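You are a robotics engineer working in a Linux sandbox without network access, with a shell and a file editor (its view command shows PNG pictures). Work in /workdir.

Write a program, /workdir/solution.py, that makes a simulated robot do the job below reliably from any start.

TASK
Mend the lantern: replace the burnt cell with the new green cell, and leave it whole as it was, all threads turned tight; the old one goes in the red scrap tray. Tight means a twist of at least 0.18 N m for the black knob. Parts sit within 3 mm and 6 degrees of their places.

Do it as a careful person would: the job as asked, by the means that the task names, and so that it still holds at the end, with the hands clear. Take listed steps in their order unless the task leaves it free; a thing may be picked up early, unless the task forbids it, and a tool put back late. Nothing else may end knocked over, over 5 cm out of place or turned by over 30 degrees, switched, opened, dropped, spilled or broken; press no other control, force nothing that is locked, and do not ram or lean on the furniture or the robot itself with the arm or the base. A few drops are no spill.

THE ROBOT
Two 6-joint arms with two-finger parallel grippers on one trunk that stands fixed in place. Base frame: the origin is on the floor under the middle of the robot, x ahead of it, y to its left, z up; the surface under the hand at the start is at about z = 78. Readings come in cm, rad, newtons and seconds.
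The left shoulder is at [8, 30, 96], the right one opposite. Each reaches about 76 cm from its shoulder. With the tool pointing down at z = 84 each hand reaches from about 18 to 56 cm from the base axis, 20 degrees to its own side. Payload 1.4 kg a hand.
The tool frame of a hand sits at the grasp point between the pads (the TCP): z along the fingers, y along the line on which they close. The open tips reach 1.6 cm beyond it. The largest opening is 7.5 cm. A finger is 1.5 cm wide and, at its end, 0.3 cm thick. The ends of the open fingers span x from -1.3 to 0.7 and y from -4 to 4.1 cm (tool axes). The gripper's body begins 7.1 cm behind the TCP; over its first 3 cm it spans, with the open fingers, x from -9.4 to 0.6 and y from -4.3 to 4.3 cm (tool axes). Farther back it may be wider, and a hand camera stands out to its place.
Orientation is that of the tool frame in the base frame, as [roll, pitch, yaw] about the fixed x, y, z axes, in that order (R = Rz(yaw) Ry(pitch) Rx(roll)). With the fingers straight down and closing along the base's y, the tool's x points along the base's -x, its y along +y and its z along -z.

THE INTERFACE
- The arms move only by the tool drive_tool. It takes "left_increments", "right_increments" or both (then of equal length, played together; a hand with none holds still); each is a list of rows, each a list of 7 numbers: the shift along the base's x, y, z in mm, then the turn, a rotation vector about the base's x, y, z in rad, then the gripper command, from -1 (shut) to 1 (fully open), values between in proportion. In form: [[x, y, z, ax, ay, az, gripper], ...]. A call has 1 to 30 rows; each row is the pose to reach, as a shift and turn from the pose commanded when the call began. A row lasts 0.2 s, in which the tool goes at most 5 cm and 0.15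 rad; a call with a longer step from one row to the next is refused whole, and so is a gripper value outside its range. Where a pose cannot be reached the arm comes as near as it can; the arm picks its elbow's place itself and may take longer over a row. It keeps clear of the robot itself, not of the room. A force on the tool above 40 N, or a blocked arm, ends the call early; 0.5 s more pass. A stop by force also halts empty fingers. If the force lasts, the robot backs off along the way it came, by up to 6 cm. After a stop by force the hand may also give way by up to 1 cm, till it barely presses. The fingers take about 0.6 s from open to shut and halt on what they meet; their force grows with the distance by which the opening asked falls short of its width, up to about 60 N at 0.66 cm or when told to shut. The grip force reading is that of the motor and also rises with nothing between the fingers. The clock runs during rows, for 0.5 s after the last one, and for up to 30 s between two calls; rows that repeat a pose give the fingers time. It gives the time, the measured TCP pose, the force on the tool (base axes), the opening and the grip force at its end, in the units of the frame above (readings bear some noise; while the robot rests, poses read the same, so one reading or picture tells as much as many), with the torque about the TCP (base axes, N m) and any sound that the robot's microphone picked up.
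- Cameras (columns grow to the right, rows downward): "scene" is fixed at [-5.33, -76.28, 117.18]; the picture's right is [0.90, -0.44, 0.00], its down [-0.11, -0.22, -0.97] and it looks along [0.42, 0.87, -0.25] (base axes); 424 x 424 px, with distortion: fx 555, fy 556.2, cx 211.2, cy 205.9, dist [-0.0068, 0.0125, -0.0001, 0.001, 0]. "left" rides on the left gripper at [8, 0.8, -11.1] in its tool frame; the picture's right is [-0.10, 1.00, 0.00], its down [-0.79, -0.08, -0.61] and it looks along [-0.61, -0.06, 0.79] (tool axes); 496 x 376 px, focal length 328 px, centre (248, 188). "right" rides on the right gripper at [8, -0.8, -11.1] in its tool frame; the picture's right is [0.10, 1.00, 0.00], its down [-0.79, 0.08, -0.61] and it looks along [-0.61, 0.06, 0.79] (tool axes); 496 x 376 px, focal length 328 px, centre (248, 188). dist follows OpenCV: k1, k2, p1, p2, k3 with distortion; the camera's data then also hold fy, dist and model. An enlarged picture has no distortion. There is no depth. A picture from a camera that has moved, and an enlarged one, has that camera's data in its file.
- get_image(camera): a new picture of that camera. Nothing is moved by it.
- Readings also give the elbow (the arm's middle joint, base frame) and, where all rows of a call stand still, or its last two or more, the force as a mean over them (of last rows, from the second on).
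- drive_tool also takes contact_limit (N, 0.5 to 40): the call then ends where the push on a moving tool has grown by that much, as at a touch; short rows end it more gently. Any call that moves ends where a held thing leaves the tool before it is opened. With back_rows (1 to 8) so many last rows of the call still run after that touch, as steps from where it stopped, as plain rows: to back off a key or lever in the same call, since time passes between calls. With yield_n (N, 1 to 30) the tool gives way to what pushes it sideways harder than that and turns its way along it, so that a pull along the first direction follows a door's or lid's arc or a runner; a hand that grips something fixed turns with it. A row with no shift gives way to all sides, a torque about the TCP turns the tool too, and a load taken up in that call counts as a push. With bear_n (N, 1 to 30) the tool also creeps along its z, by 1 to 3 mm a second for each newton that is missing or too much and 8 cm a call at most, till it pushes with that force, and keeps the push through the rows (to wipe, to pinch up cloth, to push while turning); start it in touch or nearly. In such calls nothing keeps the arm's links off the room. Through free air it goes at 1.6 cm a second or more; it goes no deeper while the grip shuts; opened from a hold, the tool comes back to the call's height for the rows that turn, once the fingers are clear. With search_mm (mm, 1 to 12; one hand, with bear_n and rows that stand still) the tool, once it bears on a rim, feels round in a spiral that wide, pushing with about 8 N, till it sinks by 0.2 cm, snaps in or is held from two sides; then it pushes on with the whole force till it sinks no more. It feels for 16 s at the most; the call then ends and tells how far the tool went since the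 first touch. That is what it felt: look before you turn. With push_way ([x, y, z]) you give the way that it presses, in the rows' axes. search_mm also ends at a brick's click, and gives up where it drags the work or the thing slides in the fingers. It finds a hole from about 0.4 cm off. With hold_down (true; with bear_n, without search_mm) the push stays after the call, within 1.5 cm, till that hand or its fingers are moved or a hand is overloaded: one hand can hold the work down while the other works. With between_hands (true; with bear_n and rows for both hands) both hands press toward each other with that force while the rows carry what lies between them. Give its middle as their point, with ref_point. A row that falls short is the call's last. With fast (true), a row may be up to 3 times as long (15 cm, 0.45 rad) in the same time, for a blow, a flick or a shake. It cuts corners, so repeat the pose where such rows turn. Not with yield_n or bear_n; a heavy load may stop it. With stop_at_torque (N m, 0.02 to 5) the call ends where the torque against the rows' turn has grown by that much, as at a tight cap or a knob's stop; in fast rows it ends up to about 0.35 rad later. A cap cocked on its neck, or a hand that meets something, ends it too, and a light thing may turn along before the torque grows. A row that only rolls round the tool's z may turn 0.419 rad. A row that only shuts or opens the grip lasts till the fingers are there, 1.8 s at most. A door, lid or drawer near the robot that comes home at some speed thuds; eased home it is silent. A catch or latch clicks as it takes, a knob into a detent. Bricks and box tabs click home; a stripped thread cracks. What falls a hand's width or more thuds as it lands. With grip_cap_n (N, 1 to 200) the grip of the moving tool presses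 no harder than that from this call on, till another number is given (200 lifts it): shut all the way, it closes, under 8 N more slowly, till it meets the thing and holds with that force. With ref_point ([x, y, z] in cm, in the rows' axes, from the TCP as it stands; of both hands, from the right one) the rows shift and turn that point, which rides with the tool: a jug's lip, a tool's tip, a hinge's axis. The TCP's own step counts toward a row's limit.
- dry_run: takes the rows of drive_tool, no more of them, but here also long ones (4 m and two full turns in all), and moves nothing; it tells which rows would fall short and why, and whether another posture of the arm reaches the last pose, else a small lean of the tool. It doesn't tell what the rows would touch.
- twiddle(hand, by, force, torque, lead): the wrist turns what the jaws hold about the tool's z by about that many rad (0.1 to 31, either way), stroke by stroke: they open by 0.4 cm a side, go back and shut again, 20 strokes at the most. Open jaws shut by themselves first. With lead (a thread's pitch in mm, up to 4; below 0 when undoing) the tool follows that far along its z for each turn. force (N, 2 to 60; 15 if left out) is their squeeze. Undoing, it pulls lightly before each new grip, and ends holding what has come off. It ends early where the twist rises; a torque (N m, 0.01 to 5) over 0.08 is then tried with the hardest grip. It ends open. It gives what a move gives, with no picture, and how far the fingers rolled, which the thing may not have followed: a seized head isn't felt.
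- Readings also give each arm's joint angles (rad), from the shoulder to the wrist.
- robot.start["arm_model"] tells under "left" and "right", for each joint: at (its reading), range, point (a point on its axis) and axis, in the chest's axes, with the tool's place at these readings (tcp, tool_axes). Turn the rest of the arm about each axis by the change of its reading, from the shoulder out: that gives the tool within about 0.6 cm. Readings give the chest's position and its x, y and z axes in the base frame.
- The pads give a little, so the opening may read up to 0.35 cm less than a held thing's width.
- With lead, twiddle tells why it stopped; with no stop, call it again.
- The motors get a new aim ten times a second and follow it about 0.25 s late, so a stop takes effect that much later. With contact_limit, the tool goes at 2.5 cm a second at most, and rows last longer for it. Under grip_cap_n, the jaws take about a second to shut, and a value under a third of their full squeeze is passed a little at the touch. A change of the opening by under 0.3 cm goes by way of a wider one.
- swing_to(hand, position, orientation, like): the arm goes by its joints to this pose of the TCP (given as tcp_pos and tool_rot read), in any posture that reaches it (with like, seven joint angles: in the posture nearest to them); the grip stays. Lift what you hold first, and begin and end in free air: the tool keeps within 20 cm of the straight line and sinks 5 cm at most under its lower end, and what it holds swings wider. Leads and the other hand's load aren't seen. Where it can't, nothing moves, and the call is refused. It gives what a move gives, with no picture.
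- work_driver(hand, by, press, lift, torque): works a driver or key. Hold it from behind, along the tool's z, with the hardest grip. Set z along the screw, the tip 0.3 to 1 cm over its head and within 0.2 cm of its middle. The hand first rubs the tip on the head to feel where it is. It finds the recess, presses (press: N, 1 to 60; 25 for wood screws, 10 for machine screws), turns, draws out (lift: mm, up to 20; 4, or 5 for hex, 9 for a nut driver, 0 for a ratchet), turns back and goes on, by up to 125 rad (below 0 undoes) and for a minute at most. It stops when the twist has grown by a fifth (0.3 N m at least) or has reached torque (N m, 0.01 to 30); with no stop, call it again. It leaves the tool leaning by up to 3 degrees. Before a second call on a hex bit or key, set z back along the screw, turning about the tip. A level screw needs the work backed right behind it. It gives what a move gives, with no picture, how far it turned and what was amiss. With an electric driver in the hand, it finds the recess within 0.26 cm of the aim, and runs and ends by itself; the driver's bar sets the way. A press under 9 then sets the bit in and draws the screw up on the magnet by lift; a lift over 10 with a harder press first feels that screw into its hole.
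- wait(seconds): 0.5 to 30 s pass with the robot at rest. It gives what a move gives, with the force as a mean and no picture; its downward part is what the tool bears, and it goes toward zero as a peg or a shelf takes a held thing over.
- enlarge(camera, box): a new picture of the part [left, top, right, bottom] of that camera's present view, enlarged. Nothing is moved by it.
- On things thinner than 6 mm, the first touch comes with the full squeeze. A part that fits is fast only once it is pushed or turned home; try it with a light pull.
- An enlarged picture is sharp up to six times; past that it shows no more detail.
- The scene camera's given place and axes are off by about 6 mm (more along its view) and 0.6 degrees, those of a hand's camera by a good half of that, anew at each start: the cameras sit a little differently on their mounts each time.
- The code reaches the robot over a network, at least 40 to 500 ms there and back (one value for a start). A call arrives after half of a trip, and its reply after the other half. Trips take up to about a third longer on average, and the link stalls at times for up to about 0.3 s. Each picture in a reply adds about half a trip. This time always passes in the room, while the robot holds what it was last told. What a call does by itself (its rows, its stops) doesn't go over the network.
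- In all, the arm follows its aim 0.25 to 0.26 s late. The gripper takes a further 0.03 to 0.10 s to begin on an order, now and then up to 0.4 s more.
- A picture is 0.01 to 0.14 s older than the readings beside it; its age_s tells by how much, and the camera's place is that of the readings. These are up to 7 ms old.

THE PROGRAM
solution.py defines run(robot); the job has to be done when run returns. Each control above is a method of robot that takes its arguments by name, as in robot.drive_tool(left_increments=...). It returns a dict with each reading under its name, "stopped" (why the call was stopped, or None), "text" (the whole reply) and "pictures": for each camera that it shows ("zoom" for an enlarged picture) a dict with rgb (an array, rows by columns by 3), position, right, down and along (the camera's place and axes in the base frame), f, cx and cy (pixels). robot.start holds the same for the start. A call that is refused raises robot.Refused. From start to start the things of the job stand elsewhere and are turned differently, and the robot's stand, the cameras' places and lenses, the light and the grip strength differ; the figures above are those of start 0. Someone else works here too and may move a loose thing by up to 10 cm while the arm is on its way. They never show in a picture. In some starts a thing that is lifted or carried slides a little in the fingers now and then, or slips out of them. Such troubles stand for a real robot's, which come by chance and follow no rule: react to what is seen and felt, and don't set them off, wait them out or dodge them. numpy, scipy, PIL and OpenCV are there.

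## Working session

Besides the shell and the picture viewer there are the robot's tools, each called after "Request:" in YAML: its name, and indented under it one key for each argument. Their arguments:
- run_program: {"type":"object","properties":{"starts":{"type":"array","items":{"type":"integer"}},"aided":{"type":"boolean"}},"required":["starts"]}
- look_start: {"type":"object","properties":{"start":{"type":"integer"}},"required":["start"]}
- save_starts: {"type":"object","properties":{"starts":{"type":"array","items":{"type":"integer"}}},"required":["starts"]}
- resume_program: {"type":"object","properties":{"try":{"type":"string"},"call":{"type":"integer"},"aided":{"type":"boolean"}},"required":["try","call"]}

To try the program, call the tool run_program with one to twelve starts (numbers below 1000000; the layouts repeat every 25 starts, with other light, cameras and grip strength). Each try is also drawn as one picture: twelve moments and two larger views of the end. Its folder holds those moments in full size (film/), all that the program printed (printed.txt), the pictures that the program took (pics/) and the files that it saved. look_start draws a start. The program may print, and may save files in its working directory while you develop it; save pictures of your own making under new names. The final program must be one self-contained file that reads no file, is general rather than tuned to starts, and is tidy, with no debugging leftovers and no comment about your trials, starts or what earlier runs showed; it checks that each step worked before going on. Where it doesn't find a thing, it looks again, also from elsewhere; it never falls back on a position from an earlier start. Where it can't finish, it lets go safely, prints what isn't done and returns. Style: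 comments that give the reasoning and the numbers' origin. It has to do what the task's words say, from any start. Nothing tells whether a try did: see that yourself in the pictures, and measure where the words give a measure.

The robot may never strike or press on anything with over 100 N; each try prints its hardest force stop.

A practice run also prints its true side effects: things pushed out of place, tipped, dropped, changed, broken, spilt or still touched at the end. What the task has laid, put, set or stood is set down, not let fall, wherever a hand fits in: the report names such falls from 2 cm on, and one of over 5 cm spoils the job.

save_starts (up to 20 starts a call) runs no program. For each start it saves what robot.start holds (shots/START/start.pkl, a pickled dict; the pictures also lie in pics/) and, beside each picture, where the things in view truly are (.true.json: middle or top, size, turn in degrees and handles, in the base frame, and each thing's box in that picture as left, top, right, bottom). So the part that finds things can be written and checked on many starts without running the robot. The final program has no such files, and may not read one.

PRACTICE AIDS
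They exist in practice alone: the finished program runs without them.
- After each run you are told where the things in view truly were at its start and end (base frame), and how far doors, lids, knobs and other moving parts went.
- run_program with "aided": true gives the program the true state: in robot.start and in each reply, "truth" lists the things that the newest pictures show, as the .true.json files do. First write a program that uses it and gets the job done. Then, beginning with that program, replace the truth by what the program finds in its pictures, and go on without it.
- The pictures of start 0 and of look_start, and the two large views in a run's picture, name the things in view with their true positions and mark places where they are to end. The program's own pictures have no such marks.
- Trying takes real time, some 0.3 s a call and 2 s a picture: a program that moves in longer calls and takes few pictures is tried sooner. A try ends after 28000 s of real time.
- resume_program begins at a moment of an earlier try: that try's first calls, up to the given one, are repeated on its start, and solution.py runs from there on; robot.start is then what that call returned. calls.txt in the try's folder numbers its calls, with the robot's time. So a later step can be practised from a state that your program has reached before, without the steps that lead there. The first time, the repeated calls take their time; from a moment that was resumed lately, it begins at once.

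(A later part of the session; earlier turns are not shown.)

```bash
cd /workdir && cat src/job.py | head -c 29000
```

```text
from arm import *

# ------------------------------------------------------------------------------------------------
# The bench: what stands where, how to find it, and how to get about between it all.
# ------------------------------------------------------------------------------------------------

SEEN = 0.55  # share of an outline that has to lie on edges; in the wrong place it is under 0.45
ROWS = 44  # cm of the bench's depth that are looked at
ROOM = 2.0  # cm to keep from things: the arm cuts corners by up to 1.5


class Part(Thing):
    """seat: its foot in the lantern. mouth: the height of its foot at which it can miss its hole.

    grip: height of the fingertips over its foot, where it is so wide; force and lean of that grip.
    """

    def __init__(self, name, cones, seat, mouth, grip, width, force, lean, where="lantern"):
        super().__init__(name, cones)
        self.seat, self.mouth, self.where = seat, mouth, where
        self.grip, self.width, self.force, self.lean = grip, width, force, lean

    @property
    def clear(self):
        """The height of its foot from which on it is free of the lantern."""
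        return self.mouth if self.seat[:2].any() else ROD_TOP

    @property
    def opening(self):
        return min(7.5, self.width + 2.5)


def spots(step):
    """A grid, at the board's height, over all of the bench that the arm could work on."""
    return np.array(list(product(np.arange(20, 20 + ROWS, step), np.arange(-45, 66, step), [BOARD_Z])))


def depths(inside, step):
    """For a region of that grid, how far (cm) each spot is from the region's edge."""
    rows = inside.reshape(round(ROWS / step), -1).astype(np.uint8)
    return step * cv2.distanceTransform(np.pad(rows, 1), cv2.DIST_L2, 5)[1:-1, 1:-1].ravel()


def filled(inside):
    """The convex hull of a region of the 1 cm grid."""
    rows = inside.reshape(ROWS, -1).astype(np.uint8)
    return cv2.fillConvexPoly(rows, cv2.convexHull(cv2.findNonZero(rows)), 1).ravel() > 0 if rows.any() else inside


def upright(pose):
    return Pose(pose.p, turn(pose.yaw))


def ahead(tool):
    """The level way from the camera to the fingers."""
    return unit(np.cross(tool.R[:, 1], UP))


def backed(tool, back, up):
    return tool.shifted(UP * up - ahead(tool) * back)


def apart(a, b):
    """Level distance."""
    return np.linalg.norm((a - b)[..., :2], axis=-1)


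class Bench:
    def __init__(self, robot):
        self.hand = Hand(robot, "left", robot.start)
        # The tower is gripped by its sleeve, so that the loose globe rides on it. A lean of 30
        # degrees keeps the gripper's body off the rod's top when the fingertips are 9 cm under it.
        self.tower = Part("light tower", TOWER, UP * 4.8, ROD_TOP - 2.4, 1.1, 6.0, 20, 30)
        self.hat = Part("hat", HAT, UP * 11.5, ROD_TOP, 1.3, 2.4, 15, 25)
        self.knob = Part("knob", KNOB, UP * 13.8, ROD_TOP, 0.2, 2.8, 25, 25)
        self.burnt = Part("burnt cell", ANY_CELL, None, 5.0, 5.2, 1.8, 20, 30)
        self.new = Part("new cell", GREEN_CELL, None, 5.0, 5.2, 1.8, 20, 30, "lost")
        self.parts = [self.tower, self.hat, self.knob, self.burnt, self.new]
        self.body, self.button = None, None  # the lantern's pose, and its button's heading in that frame
        self.anchor = None  # joint angles at which it was seen in its own place, and its pose from that tool
        self.held, self.in_hand, self.lean = None, None, None
        self.undone = 0.0  # degrees by which the knob is unscrewed
        self.tray = None  # places (x, y, distance from its rim)
        self.bare = np.zeros(len(spots(1)), bool)

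    # What is known

    def note_home(self):
        self.anchor = self.hand.q + self.hand.slack, self.hand.tool().inv() @ self.body

    @property
    def home(self):
        """Where the lantern belongs. Learning shifts the believed frame, so this is kept by joint angles."""
        q, seen = self.anchor
        pose = self.hand.tool_at(q, 0, self.hand.errors) @ seen
        return Pose(at(pose.p, BOARD_Z), turn(pose.yaw))

    def seat(self, part):
        """Where a part's foot is in the lantern's frame. The knob rises on its thread."""
        return part.seat + UP * PITCH * np.clip(self.undone, 0, THREAD) / 360 * (part is self.knob)

    def lantern(self, without=None):
        """The body with what is on its rod. The knob only hides things, since its height varies."""
        cones = BODY + ROD
        for part in (self.tower, self.hat, self.knob):
            if part.where == "lantern" and part is not without:
                cones = cones + lifted(looking(KNOB, None) if part is self.knob else part.cones, self.seat(part)[2])
        return Thing("lantern", cones, self.body)

    def pose(self, part):
        if part is self.held:
            return self.hand.tool() @ self.in_hand
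        return self.body @ Pose(self.seat(part)) if part.where == "lantern" else part.pose

    def loose(self, without=None):
        """The parts that are out of the lantern, with their poses."""
        return [part.placed(self.pose(part)) for part in self.parts
                if part is not without and part.where in ("board", "tray", "hand")]

    def cells(self, without=None):
        """The cells in the wells, once these have been found."""
        if self.burnt.seat is None or self.tower.where == "lantern":
            return []
        good = Thing("good cell", ANY_CELL, self.body @ Pose(self.burnt.seat * [-1, -1, 1]))
        return [good] + [cell.placed(self.pose(cell)) for cell in (self.burnt, self.new)
                         if cell.where == "lantern" and cell is not without]

    def around(self, part):
        """Everything but this part."""
        return ([self.lantern(part)] if self.body else []) + self.loose(part) + self.cells(part)

    # Getting about

    def gaps(self, tool, things, gap=None):
        """How far the hand and its load are from each thing, and from low clutter (4 cm) on the board."""
        balls = self.hand.balls(gap or self.hand.gap)
        if self.held:
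            r, top = self.held.radius, self.held.height
            rim = [self.in_hand(turn(a) @ [r, 0, z]) for a in range(0, 360, 45) for z in (0, top / 2, top)]
            balls = np.vstack([balls, np.c_[rim, np.zeros(len(rim))]])
        centres, radii = tool(balls[:, :3]), balls[:, 3]
        return np.array([np.min(thing.distance(centres) - radii) for thing in things]
                        + [np.min(centres[:, 2] - radii) - BOARD_Z - 4])

    def raised(self, tool, height, drawn_in):
        """The pose with the fingertips at least that high, and drawn in till it is within reach."""
        tool = tool.shifted(UP * max(0, BOARD_Z + height - tool(TIP)[2]))
        inward = unit((self.hand.shoulder - tool.p) * [1, 1, 0])
        for by in range(drawn_in, 25, 2):
            if self.hand.reaches(tool.shifted(inward * by)):
                return tool.shifted(inward * by)
        return tool

    def plan(self, goal):
        """The lowest of some ways that keeps clear, and by how much; near its ends it only has to gain room."""
        here, things = self.hand.tool(), self.around(self.held)
        ends = [(end.p, self.gaps(end, things)) for end in (here, goal)]
        best = [goal], -np.inf
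        for drawn_in, height in [(0, 0), *product((0, 8, 16), (9, 13, 17, 21, 24))]:
            way = [self.raised(end, height, drawn_in) for end in (here, goal) if height] + [goal]
            tools = line([here, *way], 1.5)
            spare = min(np.min(self.gaps(tool, things) - np.min(
                [np.minimum(gaps + 0.3 * np.linalg.norm(tool.p - p), ROOM) for p, gaps in ends], 0)) for tool in tools)
            if spare > best[1] and self.hand.reaches(*way, *tools[2::3], spare=-1):
                best = way, spare
            if best[1] > -0.3:
                break
        return best

    def travel(self, goal):
        way, spare = self.plan(goal)
        if spare < -ROOM - 1:
            raise Trouble("there is no clear way for the hand")
        self.hand.go(*way, step=2.5 if self.held else 3.5)

    def viewpoint(self, point, yaw, lean, distance):
        """Tool pose from which the camera sees a point: between the fingers, or below a held part."""
        eye = self.hand.eye
        return self.hand.aimed(point, yaw, lean, eye(distance * unit(np.array([0, -0.35 if self.held else 0, 1]))))

    def face(self, thing, yaws, leans=(15, 25, 5, 35)):
        """Takes the camera to where it has an open view of a thing. Tells whether there is such a place."""
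        others = [other for other in self.around(self.held) if np.linalg.norm(other.pose.p - thing.pose.p) > 2.5]
        marks = thing.pose(np.outer([0.1, 0.5, 0.9], UP * thing.height))
        for distance, yaw, lean in product((28, 35, 43), yaws, [self.lean] if self.held else leans):
            tool = self.viewpoint(marks[1], yaw, lean, distance)
            if (self.gaps(tool, [thing, *others]).min() > ROOM and self.hand.reaches(tool)
                    and not any(other.hides(tool(self.hand.eye.p), marks).any() for other in others)):
                self.travel(tool)
                return True
        return False

    def lookouts(self, first=-22):
        """Pictures of the whole bench, beginning at that heading from the shoulder, then past the lantern's sides."""
        hand = self.hand
        for radius, lean in ((22, 12), (32, 20)):
            for bearing in sorted((15, -22, -58), key=lambda b: abs(b - first)):
                self.travel(hand.aimed(at(hand.shoulder + turn(bearing) @ [radius, 0, 0], BOARD_Z + 23), 0, lean))
                yield hand.look()
            for yaw in (45, -45) if self.body else ():
                if self.face(self.lantern(), (yaw, 0.6 * yaw), (25, 35)):
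                    yield hand.look()

    # Finding

    def find(self, thing, doubt, first=-22):
        """Searches the bench for an upright thing; the camera's place is in doubt by so many cm.

        The leaflet has pictures of the parts, so a find counts only if it holds from another side.
        The bench's legs are green too, so the search keeps near the board, once that is known.
        """
        margin = max(0.35, thing.radius / 6)
        board = spots(1)[self.bare if self.bare.any() else slice(None), 0]

        def others():
            return [other for other in self.around(None) if other.name != thing.name]

        def fit(view, pose, shift):
            pose, share = view.fit(thing.placed(pose), others(), (shift, shift, doubt / 2, 2 * doubt, 2 * doubt))
            shown = len(view.outline(thing.placed(pose), others())[0]) / len(thing.placed(pose).outline(view.pose.p)[0])
            green = np.median(view.value("green", pose(np.outer(np.linspace(0.1, 0.9, 9), UP * thing.height)))) > 0.15
            before = pose.p + unit((view.pose.p - pose.p) * [1, 1, 0]) * (thing.radius + 1)
            endless = view.value("green", before[None])[0] > 0.15
            taken = any(other.distance(pose.p[None]) < 0.5 for other in others())
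            if taken or endless or (green and thing.cones[0].look != "green"):
                return 0, pose
            return share * min(1, shown / 0.6), pose  # one straight edge isn't a thing

        for view in self.lookouts(first):
            feet = spots(1.4 * margin)
            feet = feet[(feet[:, 0] > board.min() - 4) & (feet[:, 0] < board.max() + 3)]
            for other in others():
                feet = feet[other.distance(feet) > thing.radius]
            fits = [fit(view, Pose(foot), 0.8) for foot in view.search(thing, feet, margin)]
            for share, pose in sorted(fits, key=lambda found: -found[0])[:2]:
                if share > 0.65 and self.face(thing.placed(pose), (25, -25, 45, -45, 0)):
                    share, pose = fit(self.hand.look(), pose, doubt)
                    if share > 0.7:
                        return pose
        raise Trouble(f"the {thing.name} cannot be found")

    def find_part(self, part):
        first = heading(part.pose.p - self.hand.shoulder) if part.pose else -22
        part.pose, part.where = self.find(part, 1.0, first), "board"

    def see_lantern(self, doubt, learn=False, view=None, without=None):
        """Updates the lantern's pose, which is in doubt by so many cm. Returns the picture.

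        without: a part on it that may not be on its seat, and so only hides things.
        """
        view, lantern = view or self.hand.look(), self.lantern(without)
        others = self.loose() + self.cells() + ([without.placed(self.pose(without))] if without else [])
        middle = 9.0 if self.tower.where == "lantern" else 5.0
        tilt = 1 + 2 * doubt if learn else 0.5
        expected = Pose(at(self.body(UP * middle), BOARD_Z), turn(self.body.yaw))
        spread = np.array([doubt, doubt, max(0.3, doubt / 2), tilt, tilt])
        pose, share = view.fit(lantern.placed(expected), others, spread)
        if share < 0.75 and doubt > 0.5:  # a wide fit can catch on the leaflet's drawings behind it
            pose, share = max((pose, share), view.fit(lantern.placed(expected), others, spread / 3), key=itemgetter(1))
        if share < SEEN:
            raise Trouble("the lantern isn't where it was")
        if self.anchor and angle(pose.axis, UP) > 5:  # once the arm is known, an upright one reads under 3
            raise Trouble("the lantern doesn't stand upright")
        self.body = self.hand.learn_upright(view, pose, middle) if learn else pose
        return view

    def glance(self, doubt, view=None):
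        """The same from close by, where a held part may hide too much: then the pose stays as it is."""
        with suppress(Trouble):
            self.see_lantern(doubt, view=view)

    def see_part(self, part, doubt):
        if part.where == "lantern":
            return self.see_lantern(doubt)
        view = self.hand.look()
        pose, share = view.fit(part.placed(upright(part.pose)), self.around(part),
                               (doubt, doubt, max(0.3, doubt / 2), 0.7, 0.7))
        if share < SEEN:
            part.where = "lost"
            raise Trouble(f"the {part.name} isn't where it was")
        part.pose = pose
        return view

    def see_held(self):
        """Measures how the part sits in the fingers. It is midway between them, but may slide and swing."""
        hand, part = self.hand, self.held
        if abs(hand.gap - part.width) > 0.6:
            raise Trouble(f"the {part.name} has left the fingers")
        tool, pose = hand.tool(), self.pose(part)
        view = hand.look(pose(UP * part.height / 2), max(part.radius, part.height / 2) + 1.5)
        # One picture tells distance poorly, so the wide fit counts only where it is clearly better.
        near, wide = (view.fit(part.placed(pose), [], spread, tool.R[:, 1])
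                      for spread in ((0.2, 0.07, 0.2, 1.5, 1.5), (0.7, 0.07, 0.7, 8, 1.5)))
        found, share = wide if wide[1] > near[1] + 0.12 else near
        if share > SEEN:
            self.in_hand = tool.inv() @ found

    def seat_miss(self, part):
        """By how much (cm) a part on the lantern stands higher than its seat; None if it isn't there."""
        view, cones = self.see_lantern(0.6, without=part), part.cones
        if part.seat[:2].any():  # of a cell only the top shows, and against green
            cones = [c._replace(look="any", z0=max(c.z0, 4.0)) for c in GREEN_CELL]
        pose, share = view.fit(Thing(part.name, cones, self.pose(part)), self.around(part), (0.07, 0.07, 0.4, 1, 1))
        return self.body.inv()(pose.p)[2] - self.seat(part)[2] if share > SEEN else None

    def see_button(self, view):
        """Tells how the lantern is turned from its button, if that shows: a black spot in the green wall."""
        angles = heading(self.body.inv()(view.pose.p)) + np.arange(-56, 57, 1.0)

        def green(aside, up):
            points = self.body([turn(a + aside) @ BUTTON + UP * up for a in angles])
            return np.where(view.shows(view.project(points)), view.value("green", points), np.nan)

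        # It is 20 degrees wide and 1.1 cm high, and is set against the wall on all its sides.
        score = np.nan_to_num(np.min([green(*step) for step in ((-15, 0), (15, 0), (0, -0.85), (0, 0.9))], 0)
                              - np.mean([green(aside, 0) for aside in (-5, 0, 5)], 0))
        if score.max() < 0.12:
            return False
        found = np.mean(angles[score > 0.7 * score.max()])
        self.button = found if self.button is None else self.button
        self.turn_frame(found - self.button)
        return True

    def turn_frame(self, degrees):
        self.body = self.body @ Pose(R=turn(degrees))

    def review_lantern(self, yaws=(0, 25, -25), without=None):
        """Steps back for a full view of the lantern. Tells whether its button showed."""
        self.face(self.lantern(), yaws)
        self.hand.doubt_spot(1.0)
        return self.see_button(self.see_lantern(1.0, learn=True, without=without))

    def see_wells(self):
        """Finds the line of the two cells, and which of them is burnt: the one whose top isn't green."""
        self.review_lantern()
        view = self.see_lantern(0.2, view=self.hand.look(self.body(UP * 5), 4.5))
        lantern = self.lantern()

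        def pair(degrees):
            return [Thing("cell", ANY_CELL, self.body @ Pose(turn(degrees + k) @ WELL)) for k in (0, 180)]

        def score(degrees):
            a, b = pair(degrees)
            points, normals, looks = map(np.concatenate, zip(view.outline(a, [lantern, b], True),
                                                             view.outline(b, [lantern, a], True)))
            return view.match(points[None], normals[None], looks, 0.12)[0]

        best = max(range(0, 180, 4), key=score)
        # Glare and the terminal take up much of a top, so its greenest quarter counts: 0.3, against 0.05.
        rim = [turn(a) @ [r, 0, 6.4] for a in range(0, 360, 20) for r in (0.7, 0.85)]
        green = [np.percentile(view.value("green", cell.pose(rim)), 75) for cell in pair(best)]
        if score(best) < 0.55 or abs(green[0] - green[1]) < 0.12:
            raise Trouble("the burnt cell cannot be told from the good one")
        return best + 180 * int(np.argmin(green))

    def see_tray(self, view):
        """Notes the tray's inside, if it shows: the places that look red both at its foot and at its rim."""
        places = spots(0.5)
        halfway = places + UP * TRAY_RIM / 2
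        depth = depths(view.shows(view.project(halfway)) & (view.value("red", halfway) > 0.4), 0.5)
        if depth.max() < 2:
            return False
        # The fingers may cut it in pieces, so its shape is the hull of all the red within its own length.
        middle = places[np.argmax(depth)]
        pixels = np.argwhere((view.maps["red"] > 0.4) & (view.covered == 0))[:, ::-1]
        rays = view.ray(pixels.astype(float))
        hits = view.pose.p + rays * ((BOARD_Z + TRAY_RIM / 2 - view.pose.p[2]) / rays[:, 2:])
        shape = np.zeros_like(view.covered)
        cv2.fillConvexPoly(shape, cv2.convexHull(pixels[apart(hits, middle) < 15].astype(np.int32)), 1)
        shape[[0, -1]] = shape[:, [0, -1]] = 0
        inside = np.all([view.sample(shape, view.project(places + UP * z)[None])[0] > 0 for z in (0, TRAY_RIM)], 0)
        depth = depths(inside, 0.5)
        if not 4 < depth.max() < 8:  # the whole tray gives 6
            return False
        self.tray = np.c_[places[:, :2], depth][depth > 0]
        return True

    def tray_holds_cell(self, view):
        """Whether the tray's floor shows red, with a dark patch of a quarter of a cell's size (3 cm2) or more."""
        floor = np.array([at(place, BOARD_Z + TRAY_FLOOR) for place in self.tray if place[2] > 1])
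        floor = floor[view.shows(view.project(floor))]
        if not len(floor):
            return False
        dark = view.value("dark", floor)
        return np.mean(view.value("red", floor) > 0.3) > 0.4 and np.sum(dark > np.median(dark) + 0.2) >= 12

    def face_tray(self):
        x, y, _ = self.tray[np.argmax(self.tray[:, 2])]
        tray = Thing("tray", [Cone(0, TRAY_RIM, 6, 6, None)], Pose([x, y, BOARD_Z]))
        return self.face(tray, (0, 20, -20)) and self.see_tray(self.hand.look())

    def find_tray(self):
        """Looks at the tray from near by; it is searched for if it isn't known, or has been moved."""
        if self.tray is None or not self.face_tray():
            if not any(self.see_tray(view) for view in self.lookouts(-58)):
                raise Trouble("the scrap tray cannot be found")
            self.face_tray()

    def see_board(self, view):
        """Notes where the board is bare: as grey as most of it, and not much darker."""
        places = spots(1)
        shown = view.shows(view.project(places))
        near = shown & (np.abs(places - self.home.p)[:, :2] < [9, 30]).all(1)
        if near.sum() > 150:
            green, red, dark = (values - np.median(values[near]) for values in
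                                (view.value(look, places) for look in ("green", "red", "dark")))
            self.bare |= shown & (np.abs(green) < 0.06) & (np.abs(red) < 0.08) & (dark < 0.22)

    def map_board(self, pictures=2):
        self.bare[:] = False
        for view in islice(self.lookouts(15), pictures):
            self.see_board(view)
        # The floor is grey too; the board is the patch round the lantern.
        patches = cv2.connectedComponents(self.bare.reshape(ROWS, -1).astype(np.uint8), connectivity=4)[1].ravel()
        near = self.bare & (apart(spots(1), self.body.p) < 10)
        self.bare &= patches == np.bincount(patches[near], minlength=1).argmax()

    def ground_is(self, view, foot, radius, red):
        """Whether the ground round a place is all the tray's red, or all the board's grey, as far as it shows."""
        points = foot + [turn(a) @ [r, 0, 0] for a in range(0, 360, 15) for r in np.arange(0.5, radius, 0.5)]
        shown = view.shows(view.project(points))
        for thing in self.around(None):
            shown &= ~thing.swollen(0.3).hides(view.pose.p, points)
        if shown.sum() < 10:
            return True
        greens, reds, darks = (view.value(look, points[shown]) for look in ("green", "red", "dark"))
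        return np.mean((greens > 0.15) | ((reds > 0.25) != red) | (darks > np.median(darks) + 0.45)) < 0.15


# ------------------------------------------------------------------------------------------------
# Handling: taking, setting down, threading on, and turning the knob.
# ------------------------------------------------------------------------------------------------

STAND_OFF = np.array([5.0, 4.0])  # back and up from a grip: the fingers are clear and the camera sees it all
YAWS = (0, 15, -15, 30, -30, 45, -45, 60, -60, 80, -80)
LEANS = (30, 36, 42, 48, 54)  # the more the tool leans, the farther it reaches: from 60 to 70 cm


class Handling(Bench):
    def __init__(self, robot):
        super().__init__(robot)
        self.span = 0  # degrees that the hand can swing round the lantern, to either side

    def pinch(self, point, yaw, lean):
        """Tool pose for a grip with the fingertips level with a point on a round thing's axis."""
        return backed(self.hand.aimed(point, yaw, lean), 0.35, 0)  # the middle of the pads lies ahead of the tips

    def carrying(self, foot, yaw):
        """Tool pose with the held part upright and its foot there."""
        tool = self.hand.aimed(foot, yaw, self.lean, self.in_hand.p)
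        return tool.turned(rot(swing((tool @ self.in_hand).axis, UP)), foot)

    def room(self, part, foot, yaw, lean):
        """How much room the open hand has at a part that stands there; below 0 if it is out of reach."""
        grip = self.pinch(foot + UP * part.grip, yaw, lean)
        tools = [backed(grip, *STAND_OFF * share) for share in (0, 0.5, 1)]
        things = self.loose(part) if apart(foot, self.body.p) < 3 else self.around(part)
        room = min(self.gaps(tool, things, part.opening)[:-1].min(initial=ROOM) for tool in tools)
        return room if self.hand.reaches(*tools, backed(grip, 0, 1.5)) else -1.0

    def way_in(self, part, foot, leans, yaws=YAWS):
        """The first of these leans and yaws at which the hand gets at a part."""
        for lean, need, yaw in product(leans, (1.5, 0.4), yaws):
            if self.room(part, foot, yaw, lean) > need:
                return yaw, lean
        raise Trouble(f"the hand cannot get at the {part.name}")

    def facing_well(self):
        """The yaw at which the rod is straight behind the burnt cell's well, between the fingers."""
        well = self.body(self.burnt.seat)
        return wrap(heading(self.body(UP * WELL[2]) - well) - heading(well - self.hand.shoulder))

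    def hold(self, part, pose):
        """Notes a part as held: the closing fingers have centred it and stood it square to them."""
        tool = self.hand.tool()
        pose = tool.inv() @ upright(pose)
        self.in_hand = Pose(pose.p * [1, 0, 1], rot(swing(pose.axis, unit(pose.axis * [1, 0, 1]))) @ pose.R)
        self.held, self.lean, part.where = part, angle(tool.axis, -UP), "hand"

    def take(self, part, yaw, lean):
        """Grips a part, looking again on the way in, and lifts it clear."""
        hand = self.hand

        def grip(share):
            return backed(self.pinch(self.pose(part)(UP * part.grip), yaw, lean), *STAND_OFF * share)

        hand.open(part.opening)
        self.travel(grip(1))
        self.see_part(part, 1.0)
        hand.go(grip(0.7), grip(0.25), step=1.5)
        self.see_part(part, 0.3)
        hand.settle(grip(0))
        hand.shut(part.force)
        if abs(hand.gap - part.width) > 0.5:
            part.pose, part.where = self.pose(part), "lost"
            raise Trouble(f"the fingers missed the {part.name}")
        self.hold(part, self.pose(part))
        self.lift()

    def foot_height(self):
        return self.body.inv()(self.pose(self.held).p)[2]

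    def lift(self):
        """Lifts the held part off the board, or straight out of the lantern, and backs away."""
        hand, tool = self.hand, self.hand.tool()
        if apart(self.pose(self.held).p, self.body.p) > 3:
            up = max(0.0, 4 - self.foot_height())
            hand.go(backed(tool, 0, 0.3 * up), backed(tool, 3, up), step=1.0)
        else:
            up = max(0.8, self.held.clear + 1.3 - self.foot_height())
            hand.go(backed(tool, 0, 0.8), step=0.4, rest=0)
            hand.go(backed(tool, 0, up), step=1.0)
            hand.go(backed(tool, 4, up), step=1.5)
        self.see_held()

    def lower(self, goal, slack=0.6):
        """Goes down to a pose and on, till the arm stays 3 mm above its aim: then the load is borne."""
        hand = self.hand
        for depth in (slack, slack + 0.5, slack + 1.0):
            hand.go(goal.shifted(-UP * depth), step=0.4, press=0.5)
            above = hand.tool().p[2] - goal.p[2]
            if above > 1.2:
                raise Trouble("something is in the way of the load")
            if above > 0.3 - depth:
                return
        raise Trouble("nothing bears the load where it should")

    def let_go(self, where):
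        """Opens the fingers without a jerk and backs them out."""
        hand, part = self.hand, self.held
        hand.relax()
        part.pose = self.pose(part)
        hand.open(part.opening)
        part.where, self.held = where, None
        hand.go(backed(hand.tool(), *STAND_OFF), step=1.5)

    def set_down(self, foot, where):
        """Stands the held part on the board or in the tray."""
        hand, part = self.hand, self.held
        self.travel(backed(self.carrying(foot, 0), 2, 4.5))
        self.see_held()
        if not self.ground_is(hand.look(), foot, part.radius + 1.2, where == "tray"):
            self.bare &= apart(spots(1), foot) > 1.5
            raise Trouble(f"the place for the {part.name} isn't free")
        goal = self.carrying(foot, 0)
        hand.go(backed(goal, 0, 1.5), step=1.5)
        self.lower(goal)
        self.let_go(where)

    def free_spot(self, part, lean, things, margin):
        """A bare spot near the lantern and at mid reach (40 cm), out of the hand's way to the lantern."""
        feet, shoulder = spots(1), self.hand.shoulder
        aside = np.abs((feet - self.body.p) @ unit(np.cross(UP, self.body.p - shoulder)))
        good = ((depths(self.bare, 1) > part.radius + 1 + margin) & (aside > part.radius + 3 + 2 * margin)
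                & (feet[:, 0] < self.home.p[0] + 7 - 2 * margin))  # the leaflet stands 14 cm behind its place
        for thing in things:
            good &= thing.distance(feet) > part.radius + 1.5 + margin * (3 if thing.height > 5 else 2)
        cost = apart(feet, self.body.p) + 0.5 * np.abs(apart(feet, shoulder) - 40)
        return next((foot for foot in feet[good][np.argsort(cost[good])][:60]
                     if self.room(part, foot, 0, lean) > 
```

```bash
cd /workdir && cat src/job.py | tail -c +28900 | head -c 29000
```

```text
 in feet[good][np.argsort(cost[good])][:60]
                     if self.room(part, foot, 0, lean) > margin), None)

    def park(self):
        """Stands the held part on the board, and leaves the best spots to the larger parts still to come."""
        part = self.held
        coming = [other for other in (self.tower, self.hat) if other.where == "lantern"]
        for margin, planned in ((1.5, coming), (0.7, coming), (0.7, []), (0.1, [])):
            things = self.around(part)
            for other in [*planned, part]:
                foot = self.free_spot(other, self.lean if other is part else other.lean, things, margin)
                if foot is None:
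                    break
                things.append(other.placed(Pose(foot)))
            else:
                self.set_down(foot, "board")
                return self.see_part(part, 0.5)
        self.map_board(5)
        raise Trouble(f"there is no room to put the {part.name} down")

    def fetch(self, part, lean):
        """Takes a part from the board. One that needs more lean than is wanted is brought nearer first."""
        for _ in range(2):
            if part is not self.held:
                self.take(part, *self.way_in(part, part.pose.p, [lean] + [more for more in LEANS if more > lean]))
            if self.lean < lean + 4:
                return
            self.park()
        raise Trouble(f"the {part.name} cannot be taken as it is needed")

    def line_up(self, part, yaw, nudge):
        """Brings the held part's foot over its hole. Returns the tool's pose for any height of that foot."""
        hand, hover = self.hand, part.clear + 0.8

        def over(height):
            point = self.body(at(part.seat, part.mouth))
            return backed(self.carrying(point + UP * (height - part.mouth), yaw), -nudge, 0)

        # From 6 cm back the body shows under the part, and its size tells its distance.
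        self.travel(backed(over(hover), 6, 0.5))
        self.see_held()
        self.see_lantern(1.0)
        hand.go(backed(over(hover), 3, 0.3), step=1.5)
        self.glance(0.25)
        hand.go(over(hover), step=1.0)
        self.glance(0.1)
        hand.settle(over(hover), 0.08, 3)
        return over

    def insert(self, part, yaw):
        """Lowers the held part into its seat and lets go.

        Distance is what one camera tells worst, so a miss is tried again farther and nearer, in steps
        as wide as the hole's chamfer.
        """
        hand = self.hand
        for nudge in (0, 0.2, -0.2, 0.4, -0.4):
            over = self.line_up(part, yaw, nudge)
            hand.go(over(part.mouth + 0.4), step=0.7, rest=1)
            hand.go(over(part.mouth - 1.3), step=0.3, press=0.5)
            self.glance(0.3)
            if self.foot_height() < part.mouth - 0.75:
                hand.go(over(part.seat[2] + 0.8), step=0.7, press=0.5)
                self.lower(over(part.seat[2]))
                return self.let_go("lantern")
            self.lift()
        raise Trouble(f"the {part.name} doesn't go in")

    # Turning about the lantern's axis

    def plan_strokes(self, need=80, also=()):
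        """The least lean at which the hand swings so far round the knob, else the one at which it swings farthest."""
        hand = self.hand
        self.span = 0
        for lean in (15, 20, 25, 30, 35, 40):
            span = 100
            for place, side in product((self.body.p, *also), (-1, 1)):
                q = hand.posture
                for yaw in range(0, span + 5, 5):
                    q, spare = hand.motors(self.pinch(place + UP * 15.5, side * yaw, lean), q)
                    if spare < 0.1:
                        span = yaw - 5
                        break
            if span > self.span + 5:
                self.span, self.knob.lean = span, lean
            if self.span >= need:
                return
        if self.span < 20:
            raise Trouble("the lantern is out of reach")

    def on_axis(self, height, yaw):
        return self.pinch(self.body(UP * height), yaw, self.knob.lean)

    def knob_level(self):
        return self.seat(self.knob)[2] + self.knob.grip

    def yaw(self):
        return wrap(heading(ahead(self.hand.tool())) - heading(self.body.p - self.hand.shoulder))

    def swing(self, height, yaw, step, **options):
        """Swings the hand round the lantern's axis, at so many degrees a row. Returns how far it went."""
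        start = self.yaw()
        n = int(abs(yaw - start) / step) + 1
        shares = np.r_[np.arange(n) / n, 1 - 0.3 / n, 1] if n > 1 else [1]
        self.hand.follow([self.on_axis(height, start + (yaw - start) * s) for s in shares], **options)
        return self.yaw() - start

    def straddle(self, height, opening=5.5):
        """Brings the open fingers to either side of the lantern's axis."""
        hand = self.hand
        hand.open(opening)
        self.travel(backed(self.on_axis(height, 0), *STAND_OFF))
        hand.doubt_spot(1.0)
        self.see_lantern(1.0, learn=True)
        hand.go(self.on_axis(height, 0), step=1.5)

    def regrip(self, height, yaw, width, force):
        """With the open fingers on the axis: swings to a yaw, looks, and grips."""
        hand = self.hand
        self.swing(height, yaw, 12, fast=True)
        hand.doubt_spot(0.3)
        self.see_lantern(0.6, learn=True)
        hand.settle(self.on_axis(height, yaw))
        hand.shut(force)
        if hand.gap < width - 1.5:  # they are on the bare rod
            self.knob.where = "lost"
        if abs(hand.gap - width) > 0.5:
            raise Trouble("the fingers missed their hold on the lantern")

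    def release(self):
        self.hand.relax()
        self.hand.open(5.5)

    def leave(self, height):
        """Lets go of the lantern's axis and backs out."""
        self.release()
        self.swing(height, 0, 12, fast=True)
        self.hand.go(backed(self.hand.tool(), *STAND_OFF))

    def shift_lantern(self, degrees, place):
        """Lifts the lantern by its knob or its rod, turns it by up to so many degrees, and stands it at a place."""
        hand = self.hand
        whole = self.knob.where == "lantern"
        height, width, weight = (self.knob_level(), self.knob.width, WHOLE) if whole else (11.3, 0.5, STRIPPED)
        bearing = heading(place - hand.shoulder) - heading(self.body.p - hand.shoulder)  # the arm turns it that far
        self.plan_strokes(max(45, abs(degrees - bearing) / 2), [place])
        half = np.clip((degrees - bearing) / 2, -self.span, self.span)
        self.straddle(height)
        self.regrip(height, -half, width, 40)
        start, n = self.body, int(abs(half) / 3 + apart(place, self.body.p)) + 4
        hand.go(self.on_axis(height + 1, -half), step=0.4, press=-weight)
        path = []
        for share in (1 - np.cos(np.pi * np.arange(1, n + 1) / n)) / 2:  # eased, since it hangs like a pendulum
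            self.body = start.shifted(at(place - start.p, 0) * share)
            path.append(self.on_axis(height + 1, half * (2 * share - 1)))
        self.turn_frame(2 * half + bearing)
        hand.follow(path, -weight)
        hand.go(self.on_axis(height, half), step=0.4, press=-weight)
        self.lower(self.on_axis(height, half), 0.5)
        self.leave(height)

    def knob_comes_off(self):
        """With the knob gripped: lifts it by 1.2 cm, and sees whether the lantern stays behind."""
        hand, yaw = self.hand, self.yaw()
        level = max(self.knob_level(), self.body.inv()(hand.tool()(TIP))[2])
        in_hand = hand.tool().inv() @ self.pose(self.knob)
        hand.go(self.on_axis(level + 1.2, yaw), step=0.4)
        hand.settle(self.on_axis(level + 1.2, yaw), 0.25)
        view, knob = hand.look(), hand.tool() @ in_hand
        # One fit starts from the lantern on the board, one from the lantern hanging on the knob.
        rise = self.body.inv()(knob.p)[2] - self.seat(self.knob)[2]
        pose, _ = max((view.fit(self.lantern(self.knob).placed(self.body.raised(h)), [self.knob.placed(knob)],
                                (0.3, 0.3, 0.4, 1.5, 1.5)) for h in (0, rise)), key=itemgetter(1))
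        if pose.inv()(knob.p)[2] > ROD_TOP + 0.1:
            self.hold(self.knob, knob)
            self.swing(level + 2, yaw, 6, rest=0)
            self.swing(level + 2, 0, 8)
            self.lift()
        else:
            hand.go(self.on_axis(self.knob_level() + 0.2, yaw), step=0.4, press=-WHOLE)
            hand.go(self.on_axis(self.knob_level() - 0.1, yaw), step=0.4)
        return self.knob is self.held


# ------------------------------------------------------------------------------------------------
# The job. Each step starts from whatever state the parts are in, so it can be done again.
# ------------------------------------------------------------------------------------------------

# Grip and downward press (N) while turning the knob. Only its friction on the board holds the body:
# about 0.02 N m for each N, so the press is what lets the knob be loosened and tightened.
EASY, HARD = (40, 18), (60, 27)
# Readings of the twist (N m). The joints' friction gives up to 0.15 on a free thread, so FIRM is a
# true 0.2 or more, and TIGHT 0.27: half as much again as is asked for.
SNUG, FIRM, TIGHT = 0.26, 0.35, 0.42


class Job(Handling):
    def __init__(self, robot):
        super().__init__(robot)
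        self.robot, self.mount_known = robot, False
        self.work_place = None  # where the lantern stands while it is open
        self.jolted = False  # whether there has been trouble since the globe was last on its seat for sure

    def get_ready(self):
        """Takes the idle right hand away from the tray, and lifts the left one over the lantern's height."""
        right = Hand(self.robot, "right", self.robot.start)
        right.go(right.aimed(right.tool().p + [-3, 0, 8], 0, 12), right.aimed(right.tool().p + [-14, -7, 12], 0, 15))
        hand = self.hand
        self.mount_known = hand.learn_mount(hand.look())
        hand.go(hand.aimed(hand.tool().p + [-4, 0, 10], 0, 15))

    def study(self):
        """Learns the arm's errors from five views of the lantern; three will do."""
        hand, views = self.hand, 0
        hand.doubt_spot(10)
        for yaw, lean, distance in ((0, 20, 32), (-45, 25, 28), (0, 3, 28), (45, 25, 28), (0, 30, 26)):
            tool = self.viewpoint(self.body(UP * 8.5), yaw, lean, distance)
            if hand.reaches(tool):
                self.travel(tool)
                self.mount_known = self.mount_known or hand.learn_mount(hand.look())
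                with suppress(Trouble):
                    self.see_button(self.see_lantern(2.0, learn=True))
                    views += 1
        if views < 3:
            raise Trouble("the lantern doesn't show well enough")

    def survey(self):
        self.body = self.find(self.lantern(), 2.5)
        self.hand.errors[SPOT] = self.body.p[:2]
        self.study()
        self.note_home()
        self.map_board()

    def locate_cell(self):
        if self.new.where == "lost":
            self.find_part(self.new)

    def work_spot(self):
        """A bare spot 35 to 38 cm from the shoulder, with a clear way to it and room round it, if there is one.

        The lantern walks toward the robot by up to 3 cm while its knob is turned, so it keeps 8 cm
        from the board's edge where it can.
        """
        feet, here, cell = spots(1), self.body.p, self.new.pose.p
        free = self.bare | (apart(feet, here) < 7)  # nearer than that, the lantern hides and shades the board
        reach, inland = apart(feet, self.hand.shoulder), depths(filled(self.bare), 1)
        good = (depths(free, 1) > 4.6) & (inland > 5.5) & (reach < apart(here, self.hand.shoulder) - 2)
        cost = (np.maximum(np.abs(reach - 35), 1) + 2 * np.maximum(reach - 38, 0) + 2 * np.maximum(8 - inland, 0)
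                + 0.1 * apart(feet, here) + 0.5 * np.maximum(13 - apart(feet, cell), 0))
        for foot in feet[good][np.argsort(cost[good])]:
            way = np.linspace(here, foot, 20)
            if (apart(way[:, None], feet[~free]).min() > 4.5
                    and apart(way, cell).min() > min(apart(here, cell) - 0.5, 7)):
                return foot
        return None

    def bring_near(self):
        """Beyond 38 cm the hand has to lean so far that pressing on the knob would tip or drag the lantern."""
        place = self.work_spot() if apart(self.body.p, self.hand.shoulder) > 38.5 else None
        if place is not None:
            self.shift_lantern(0, place)
            self.study()
            self.map_board()
        self.work_place = self.body.p

    def keep_place(self):
        """Between two strokes: stands the lantern back if it has walked, as long as the knob can bear it."""
        if apart(self.body.p, self.work_place) > 2.5 and self.undone < THREAD - 180:
            self.leave(self.knob_level())
            self.shift_lantern(0, self.work_place)
            self.plan_strokes()
            self.straddle(self.knob_level())

    def unscrew(self):
        hand, knob = self.hand, self.knob
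        self.plan_strokes()
        self.straddle(self.knob_level())
        force, press = HARD
        for _ in range(THREAD // self.span):  # strokes for twice the thread's length
            self.regrip(self.knob_level(), -self.span, knob.width, force)
            hand.follow([self.on_axis(self.knob_level(), -self.span)], press)
            turned = self.swing(self.knob_level(), self.span, 7, press=press, rest=1)
            # While the twist stays high it is the body that turns, not the knob.
            stuck = hand.twist < -SNUG - 0.05
            force, press = HARD if stuck else EASY
            self.undone += turned * (not stuck)
            hand.follow([self.on_axis(self.knob_level(), self.span)], rest=0)
            # The body creeps along by a degree or two a stroke, so the thread seems a little longer.
            if self.undone > THREAD + 30 and self.knob_comes_off():
                return
            hand.open(5.5)
            self.keep_place()
        raise Trouble("the knob doesn't come off")

    def take_off(self, part):
        if part is self.knob:
            self.unscrew()
        elif part.seat[:2].any():
            self.take(part, self.facing_well(), part.lean)
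        else:
            self.take(part, *self.way_in(part, self.pose(part).p, (part.lean, part.lean + 6)))

    def strip(self, part):
        if part.where == "lantern":
            if part is not self.knob:
                self.review_lantern()  # the body may have been turned a little with the knob
            self.take_off(part)
        if part is self.held:
            self.park()

    def turn_to_burnt_cell(self):
        """Turns the body till the burnt cell is on the hand's side of the rod: only there can it be gripped."""
        for _ in range(4):
            well = self.see_wells()
            if self.burnt.seat is None:
                self.burnt.seat = self.new.seat = turn(well) @ WELL
            self.turn_frame(well - heading(self.burnt.seat))
            if abs(self.facing_well()) < 20:
                return
            self.shift_lantern(-self.facing_well(), self.work_place)
        raise Trouble("the lantern doesn't turn")

    def tray_place(self, lean, depth=3):
        """The place deepest inside the tray at which the burnt cell can be stood with that lean."""
        places = self.tray[self.tray[:, 2] >= depth]
        for place in places[np.argsort(-places[:, 2])][::3]:
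            foot = at(place, BOARD_Z + TRAY_FLOOR)
            grip = self.pinch(foot + UP * self.burnt.grip, 0, lean)
            if self.hand.reaches(backed(grip, 0, 1.5), backed(grip, 2, 4.5)):
                return foot
        return None

    def scrap(self):
        cell = self.burnt
        if cell.where == "tray":
            return
        if cell is not self.held:
            if cell.where == "lantern":
                self.turn_to_burnt_cell()
            self.find_tray()
            # The cell stays upright, so the lean of its grip sets the reach; it may swing by 5 degrees.
            cell.lean = next((lean for depth, lean in product((4.5, 3), LEANS)
                              if lean >= cell.lean and self.tray_place(lean - 5, depth) is not None), LEANS[-1])
            if cell.where == "lantern":
                self.take_off(cell)
            else:
                self.fetch(cell, cell.lean)
        self.find_tray()
        foot = self.tray_place(min(self.lean, angle(self.in_hand.axis, -UP)) - 2)
        if foot is None:
            cell.lean += 6
            self.park()
            raise Trouble("the tray is out of reach")
        self.set_down(foot, "tray")
        if not self.tray_holds_cell(self.hand.look()):
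            cell.where = "lost"
            raise Trouble("the burnt cell isn't in the tray")

    def check_seat(self, part):
        """Looks, if need be from two places, whether a part is down on its seat, and takes it out if it isn't."""
        # The fit is good to 1 mm, but reads the knob 1.5 mm high where it meets the hat.
        limit = 0.35 if part is self.knob else 0.22
        for again in (False, True):
            if again:
                self.review_lantern((25, -25, 0), part)
            miss = self.seat_miss(part)
            if miss is not None and miss < limit:
                return
        if miss is None:
            part.where = "lost"
        else:
            self.take_off(part)
        raise Trouble(f"the {part.name} doesn't sit in its place")

    def load(self):
        cell = self.new
        if cell.where != "lantern":
            self.fetch(cell, cell.lean)
            self.insert(cell, self.facing_well())
        self.check_seat(cell)

    def restore(self, fully=True):
        """Turns the lantern as it stood, and stands it where it stood if fully, else on its work place."""
        for _ in range(5):
            seen = self.review_lantern() or self.button is None
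            if abs(wrap(self.home.yaw - self.body.yaw)) < 10 and not seen:
                # The button should have shown. If it isn't to a side either, a third of a turn is tried.
                if not any(self.review_lantern((yaw, 0.6 * yaw)) for yaw in (50, -50)):
                    self.turn_frame(-120)
            off, place = wrap(self.home.yaw - self.body.yaw), self.home.p if fully else self.work_place
            if abs(off) < 10 and apart(place, self.body.p) < 1.5:
                return
            self.shift_lantern(off, place)
        raise Trouble("the lantern doesn't stand as it stood")

    def mount(self, part):
        if part.where != "lantern":
            self.fetch(part, part.lean)
            foot = self.body(part.seat)
            # It is round, but goes back turned as it was where that is little trouble.
            as_it_was = np.clip(wrap(self.body.yaw - (self.carrying(foot, 0) @ self.in_hand).yaw), -60, 60)
            self.insert(part, self.way_in(part, foot, [self.lean], (as_it_was, *YAWS))[0])
        self.check_seat(part)

    def centre_globe(self):
        """Nips the globe lightly from two sides, twice over: that brings it onto the axis, where it drops home."""
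        hand = self.hand
        self.plan_strokes(45)
        self.straddle(GLOBE_GRIP, 7.5)
        for yaw in np.clip([0, -45, 45, -45, 45], -self.span, self.span):
            self.swing(GLOBE_GRIP, yaw, 8)
            self.glance(0.3)
            hand.settle(self.on_axis(GLOBE_GRIP, yaw), 0.08, 3)
            hand.shut(4)
            hand.open(7.5)
        self.swing(GLOBE_GRIP, 0, 8)
        hand.go(backed(hand.tool(), *STAND_OFF), step=1.5)
        self.jolted = False

    def cover(self):
        """The globe only stands on the tower; a jolt can leave it off its seat, and the hat high on it."""
        if self.jolted and self.hat.where != "lantern":
            if self.held:
                self.park()
            self.centre_globe()
        self.mount(self.hat)

    def start_knob(self):
        """Sets the knob on the rod, where it sinks by 4 mm, and turns it on till it bears the lantern."""
        hand, knob = self.hand, self.knob
        self.fetch(knob, knob.lean)
        # The hole takes the rod from 1.7 mm off, and the soft arm draws in by 1 mm as it goes down.
        for nudge in (0.1, 0.3, -0.1, 0.1, 0.5, -0.3):
            self.undone = THREAD
            over = self.line_up(knob, 0, nudge)
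            hand.go(over(knob.mouth - 1.0), step=0.3, press=0.5)
            self.glance(0.2, hand.look(self.body(UP * 13), 4.5))
            if self.foot_height() > ROD_TOP - 0.12:  # it has not sunk, but stands on the rod's end
                self.lift()
                continue
            knob.where, self.held = "lantern", None
            hand.follow([self.on_axis(self.knob_level(), 0)], 12)
            self.undone += self.swing(self.knob_level(), -self.span, 7, press=12)
            hand.follow([self.on_axis(self.knob_level(), -self.span)], rest=0)
            if not self.knob_comes_off():
                return self.release()
        raise Trouble("the knob doesn't go on the rod")

    def screw(self):
        hand, knob = self.hand, self.knob
        self.plan_strokes()
        if knob.where == "lantern":
            self.straddle(self.knob_level())
        else:
            self.start_knob()
        snug, firm = False, 0
        while self.undone > -THREAD:
            force, press = HARD if snug or self.undone < 2 * self.span + 30 else EASY
            self.regrip(self.knob_level(), self.span, knob.width, force)
            hand.follow([self.on_axis(self.knob_level(), self.span)], press)
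            while self.yaw() > 6 - self.span:
                # From the seat on, the twist grows by 0.1 N m in 8 degrees: that is the step near it.
                step = 8 if snug else max(8, abs(self.undone + 30) - 50)
                goal = max(self.yaw() - step - 2 * snug, -self.span)  # the wrist gives by 2 degrees
                self.undone += min(-2, self.swing(self.knob_level(), goal, 7, press=press, rest=1))
                snug = hand.twist > SNUG or (snug and hand.twist > SNUG - 0.1)
                firm += hand.twist > FIRM
                if hand.twist > TIGHT or firm > 12:  # after so many steps, it is the body that gives way
                    self.leave(self.knob_level())
                    self.undone = 0.0
                    return self.check_seat(knob)
                # A tool that has strayed from the axis is dragging the lantern: it has to grip afresh.
                if self.undone < -THREAD or apart(hand.tool().p, self.on_axis(0, self.yaw()).p) > 0.9:
                    break
            self.release()
            self.keep_place()
        self.undone = THREAD
        raise Trouble("the knob doesn't get tight")

    def withdraw(self):
        hand = self.hand
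        hand.open(7.5)
        self.travel(hand.aimed(at(hand.shoulder + [22, 0, 0], BOARD_Z + 22), 0, 15))

    def back_off(self, height):
        """Backs the hand out and up, to at least that height, and to no less than 20 cm from the shoulder."""
        tool = self.hand.tool()
        back = min(STAND_OFF[0], apart(tool.p, self.hand.shoulder) - 20)
        self.hand.go(self.raised(backed(tool, back, STAND_OFF[1]), height, 0), step=1.5)

    def free_hand(self):
        """After trouble: keeps what is still held, lets go of anything else, and backs away."""
        hand = self.hand
        hand.relax()
        if self.held and abs(hand.gap - self.held.width) > 0.6:
            self.held.pose, self.held.where, self.held = self.pose(self.held), "lost", None
        if self.held:
            self.lift()
        else:
            hand.open(7.5)
            self.back_off(0)
        if hand.astray:
            self.back_off(12)
            hand.find_command()

    def take_stock(self):
        """After trouble: looks where the lantern is, and whatever has gone missing."""
        self.jolted |= self.tower.where != "lantern" or self.hat.where != "lantern"
        lost = [part for part in self.parts if part.where == "lost"]
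        # A part that slipped over the lantern may have dropped back into it.
        back = next((part for part in lost if part.pose and part.seat is not None
                     and apart(part.pose.p, self.body.p) < 4), None)
        if back:
            back.where = "lantern"
        try:
            self.review_lantern(without=back)
        except Trouble:
            before = self.body
            self.body = Pose(self.find(self.lantern(), 1.0).p, before.R)
            self.hand.doubt_spot(10)
            self.review_lantern()
            if apart(before.p, self.body.p) > 3:  # someone has given it a new place
                self.work_place = self.body.p
                if apart(before.p, self.home.p) < 3:
                    self.note_home()
        if back and self.seat_miss(back) is None:
            back.where = "lost"
        for part in lost:
            if part.where == "lost":
                self.find_part(part)

    def steps(self):
        return [("get the arms ready", self.get_ready),
                ("find the lantern", self.survey),
                ("find the new cell", self.locate_cell),
                ("bring the lantern near", self.bring_near),
                ("take off the knob", lambda: self.strip(self.knob)),
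                ("take off the hat", lambda: self.strip(self.hat)),
                ("take off the light tower", lambda: self.strip(self.tower)),
                ("put the burnt cell in the tray", self.scrap),
                ("put in the new cell", self.load),
                ("turn the lantern back", lambda: self.restore(fully=False)),
                ("put on the light tower", lambda: self.mount(self.tower)),
                ("put on the hat", self.cover),
                ("screw the knob tight", self.screw),
                ("stand the lantern as it stood", self.restore),
                ("take the hand away", self.withdraw)]

    def attempt(self, step):
        """Does a step, and after trouble gets back to a known state and does it again."""
        for tries in range(6):
            try:
                if tries:
                    self.free_hand()
                    if self.anchor:
                        self.take_stock()
                return step()
            except (Trouble, self.robot.Refused) as trouble:
                last = trouble
        raise Trouble(last)

    def give_up(self):
        """Stands what is held on the board, and takes the hand away. Tells whether that worked."""
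        for _ in range(3):
            with suppress(Trouble, self.robot.Refused):
                self.free_hand()
                if self.held:
                    self.park()
                self.withdraw()
                return True
        return False


def run(robot):
    job = Job(robot)
    steps = job.steps()
    for done, (name, step) in enumerate(steps):
        try:
            job.attempt(step)
        except Trouble as trouble:
            print(f"Gave up: {trouble}. Not done: {', '.join(name for name, _ in steps[done:])}.")
            if not job.give_up():
                print("The hand could not be got clear.")
            return
    print("The lantern is mended.")
```

```bash
cd /workdir && cat src/job.py | tail -c +57800
```

```text
(no output)
```

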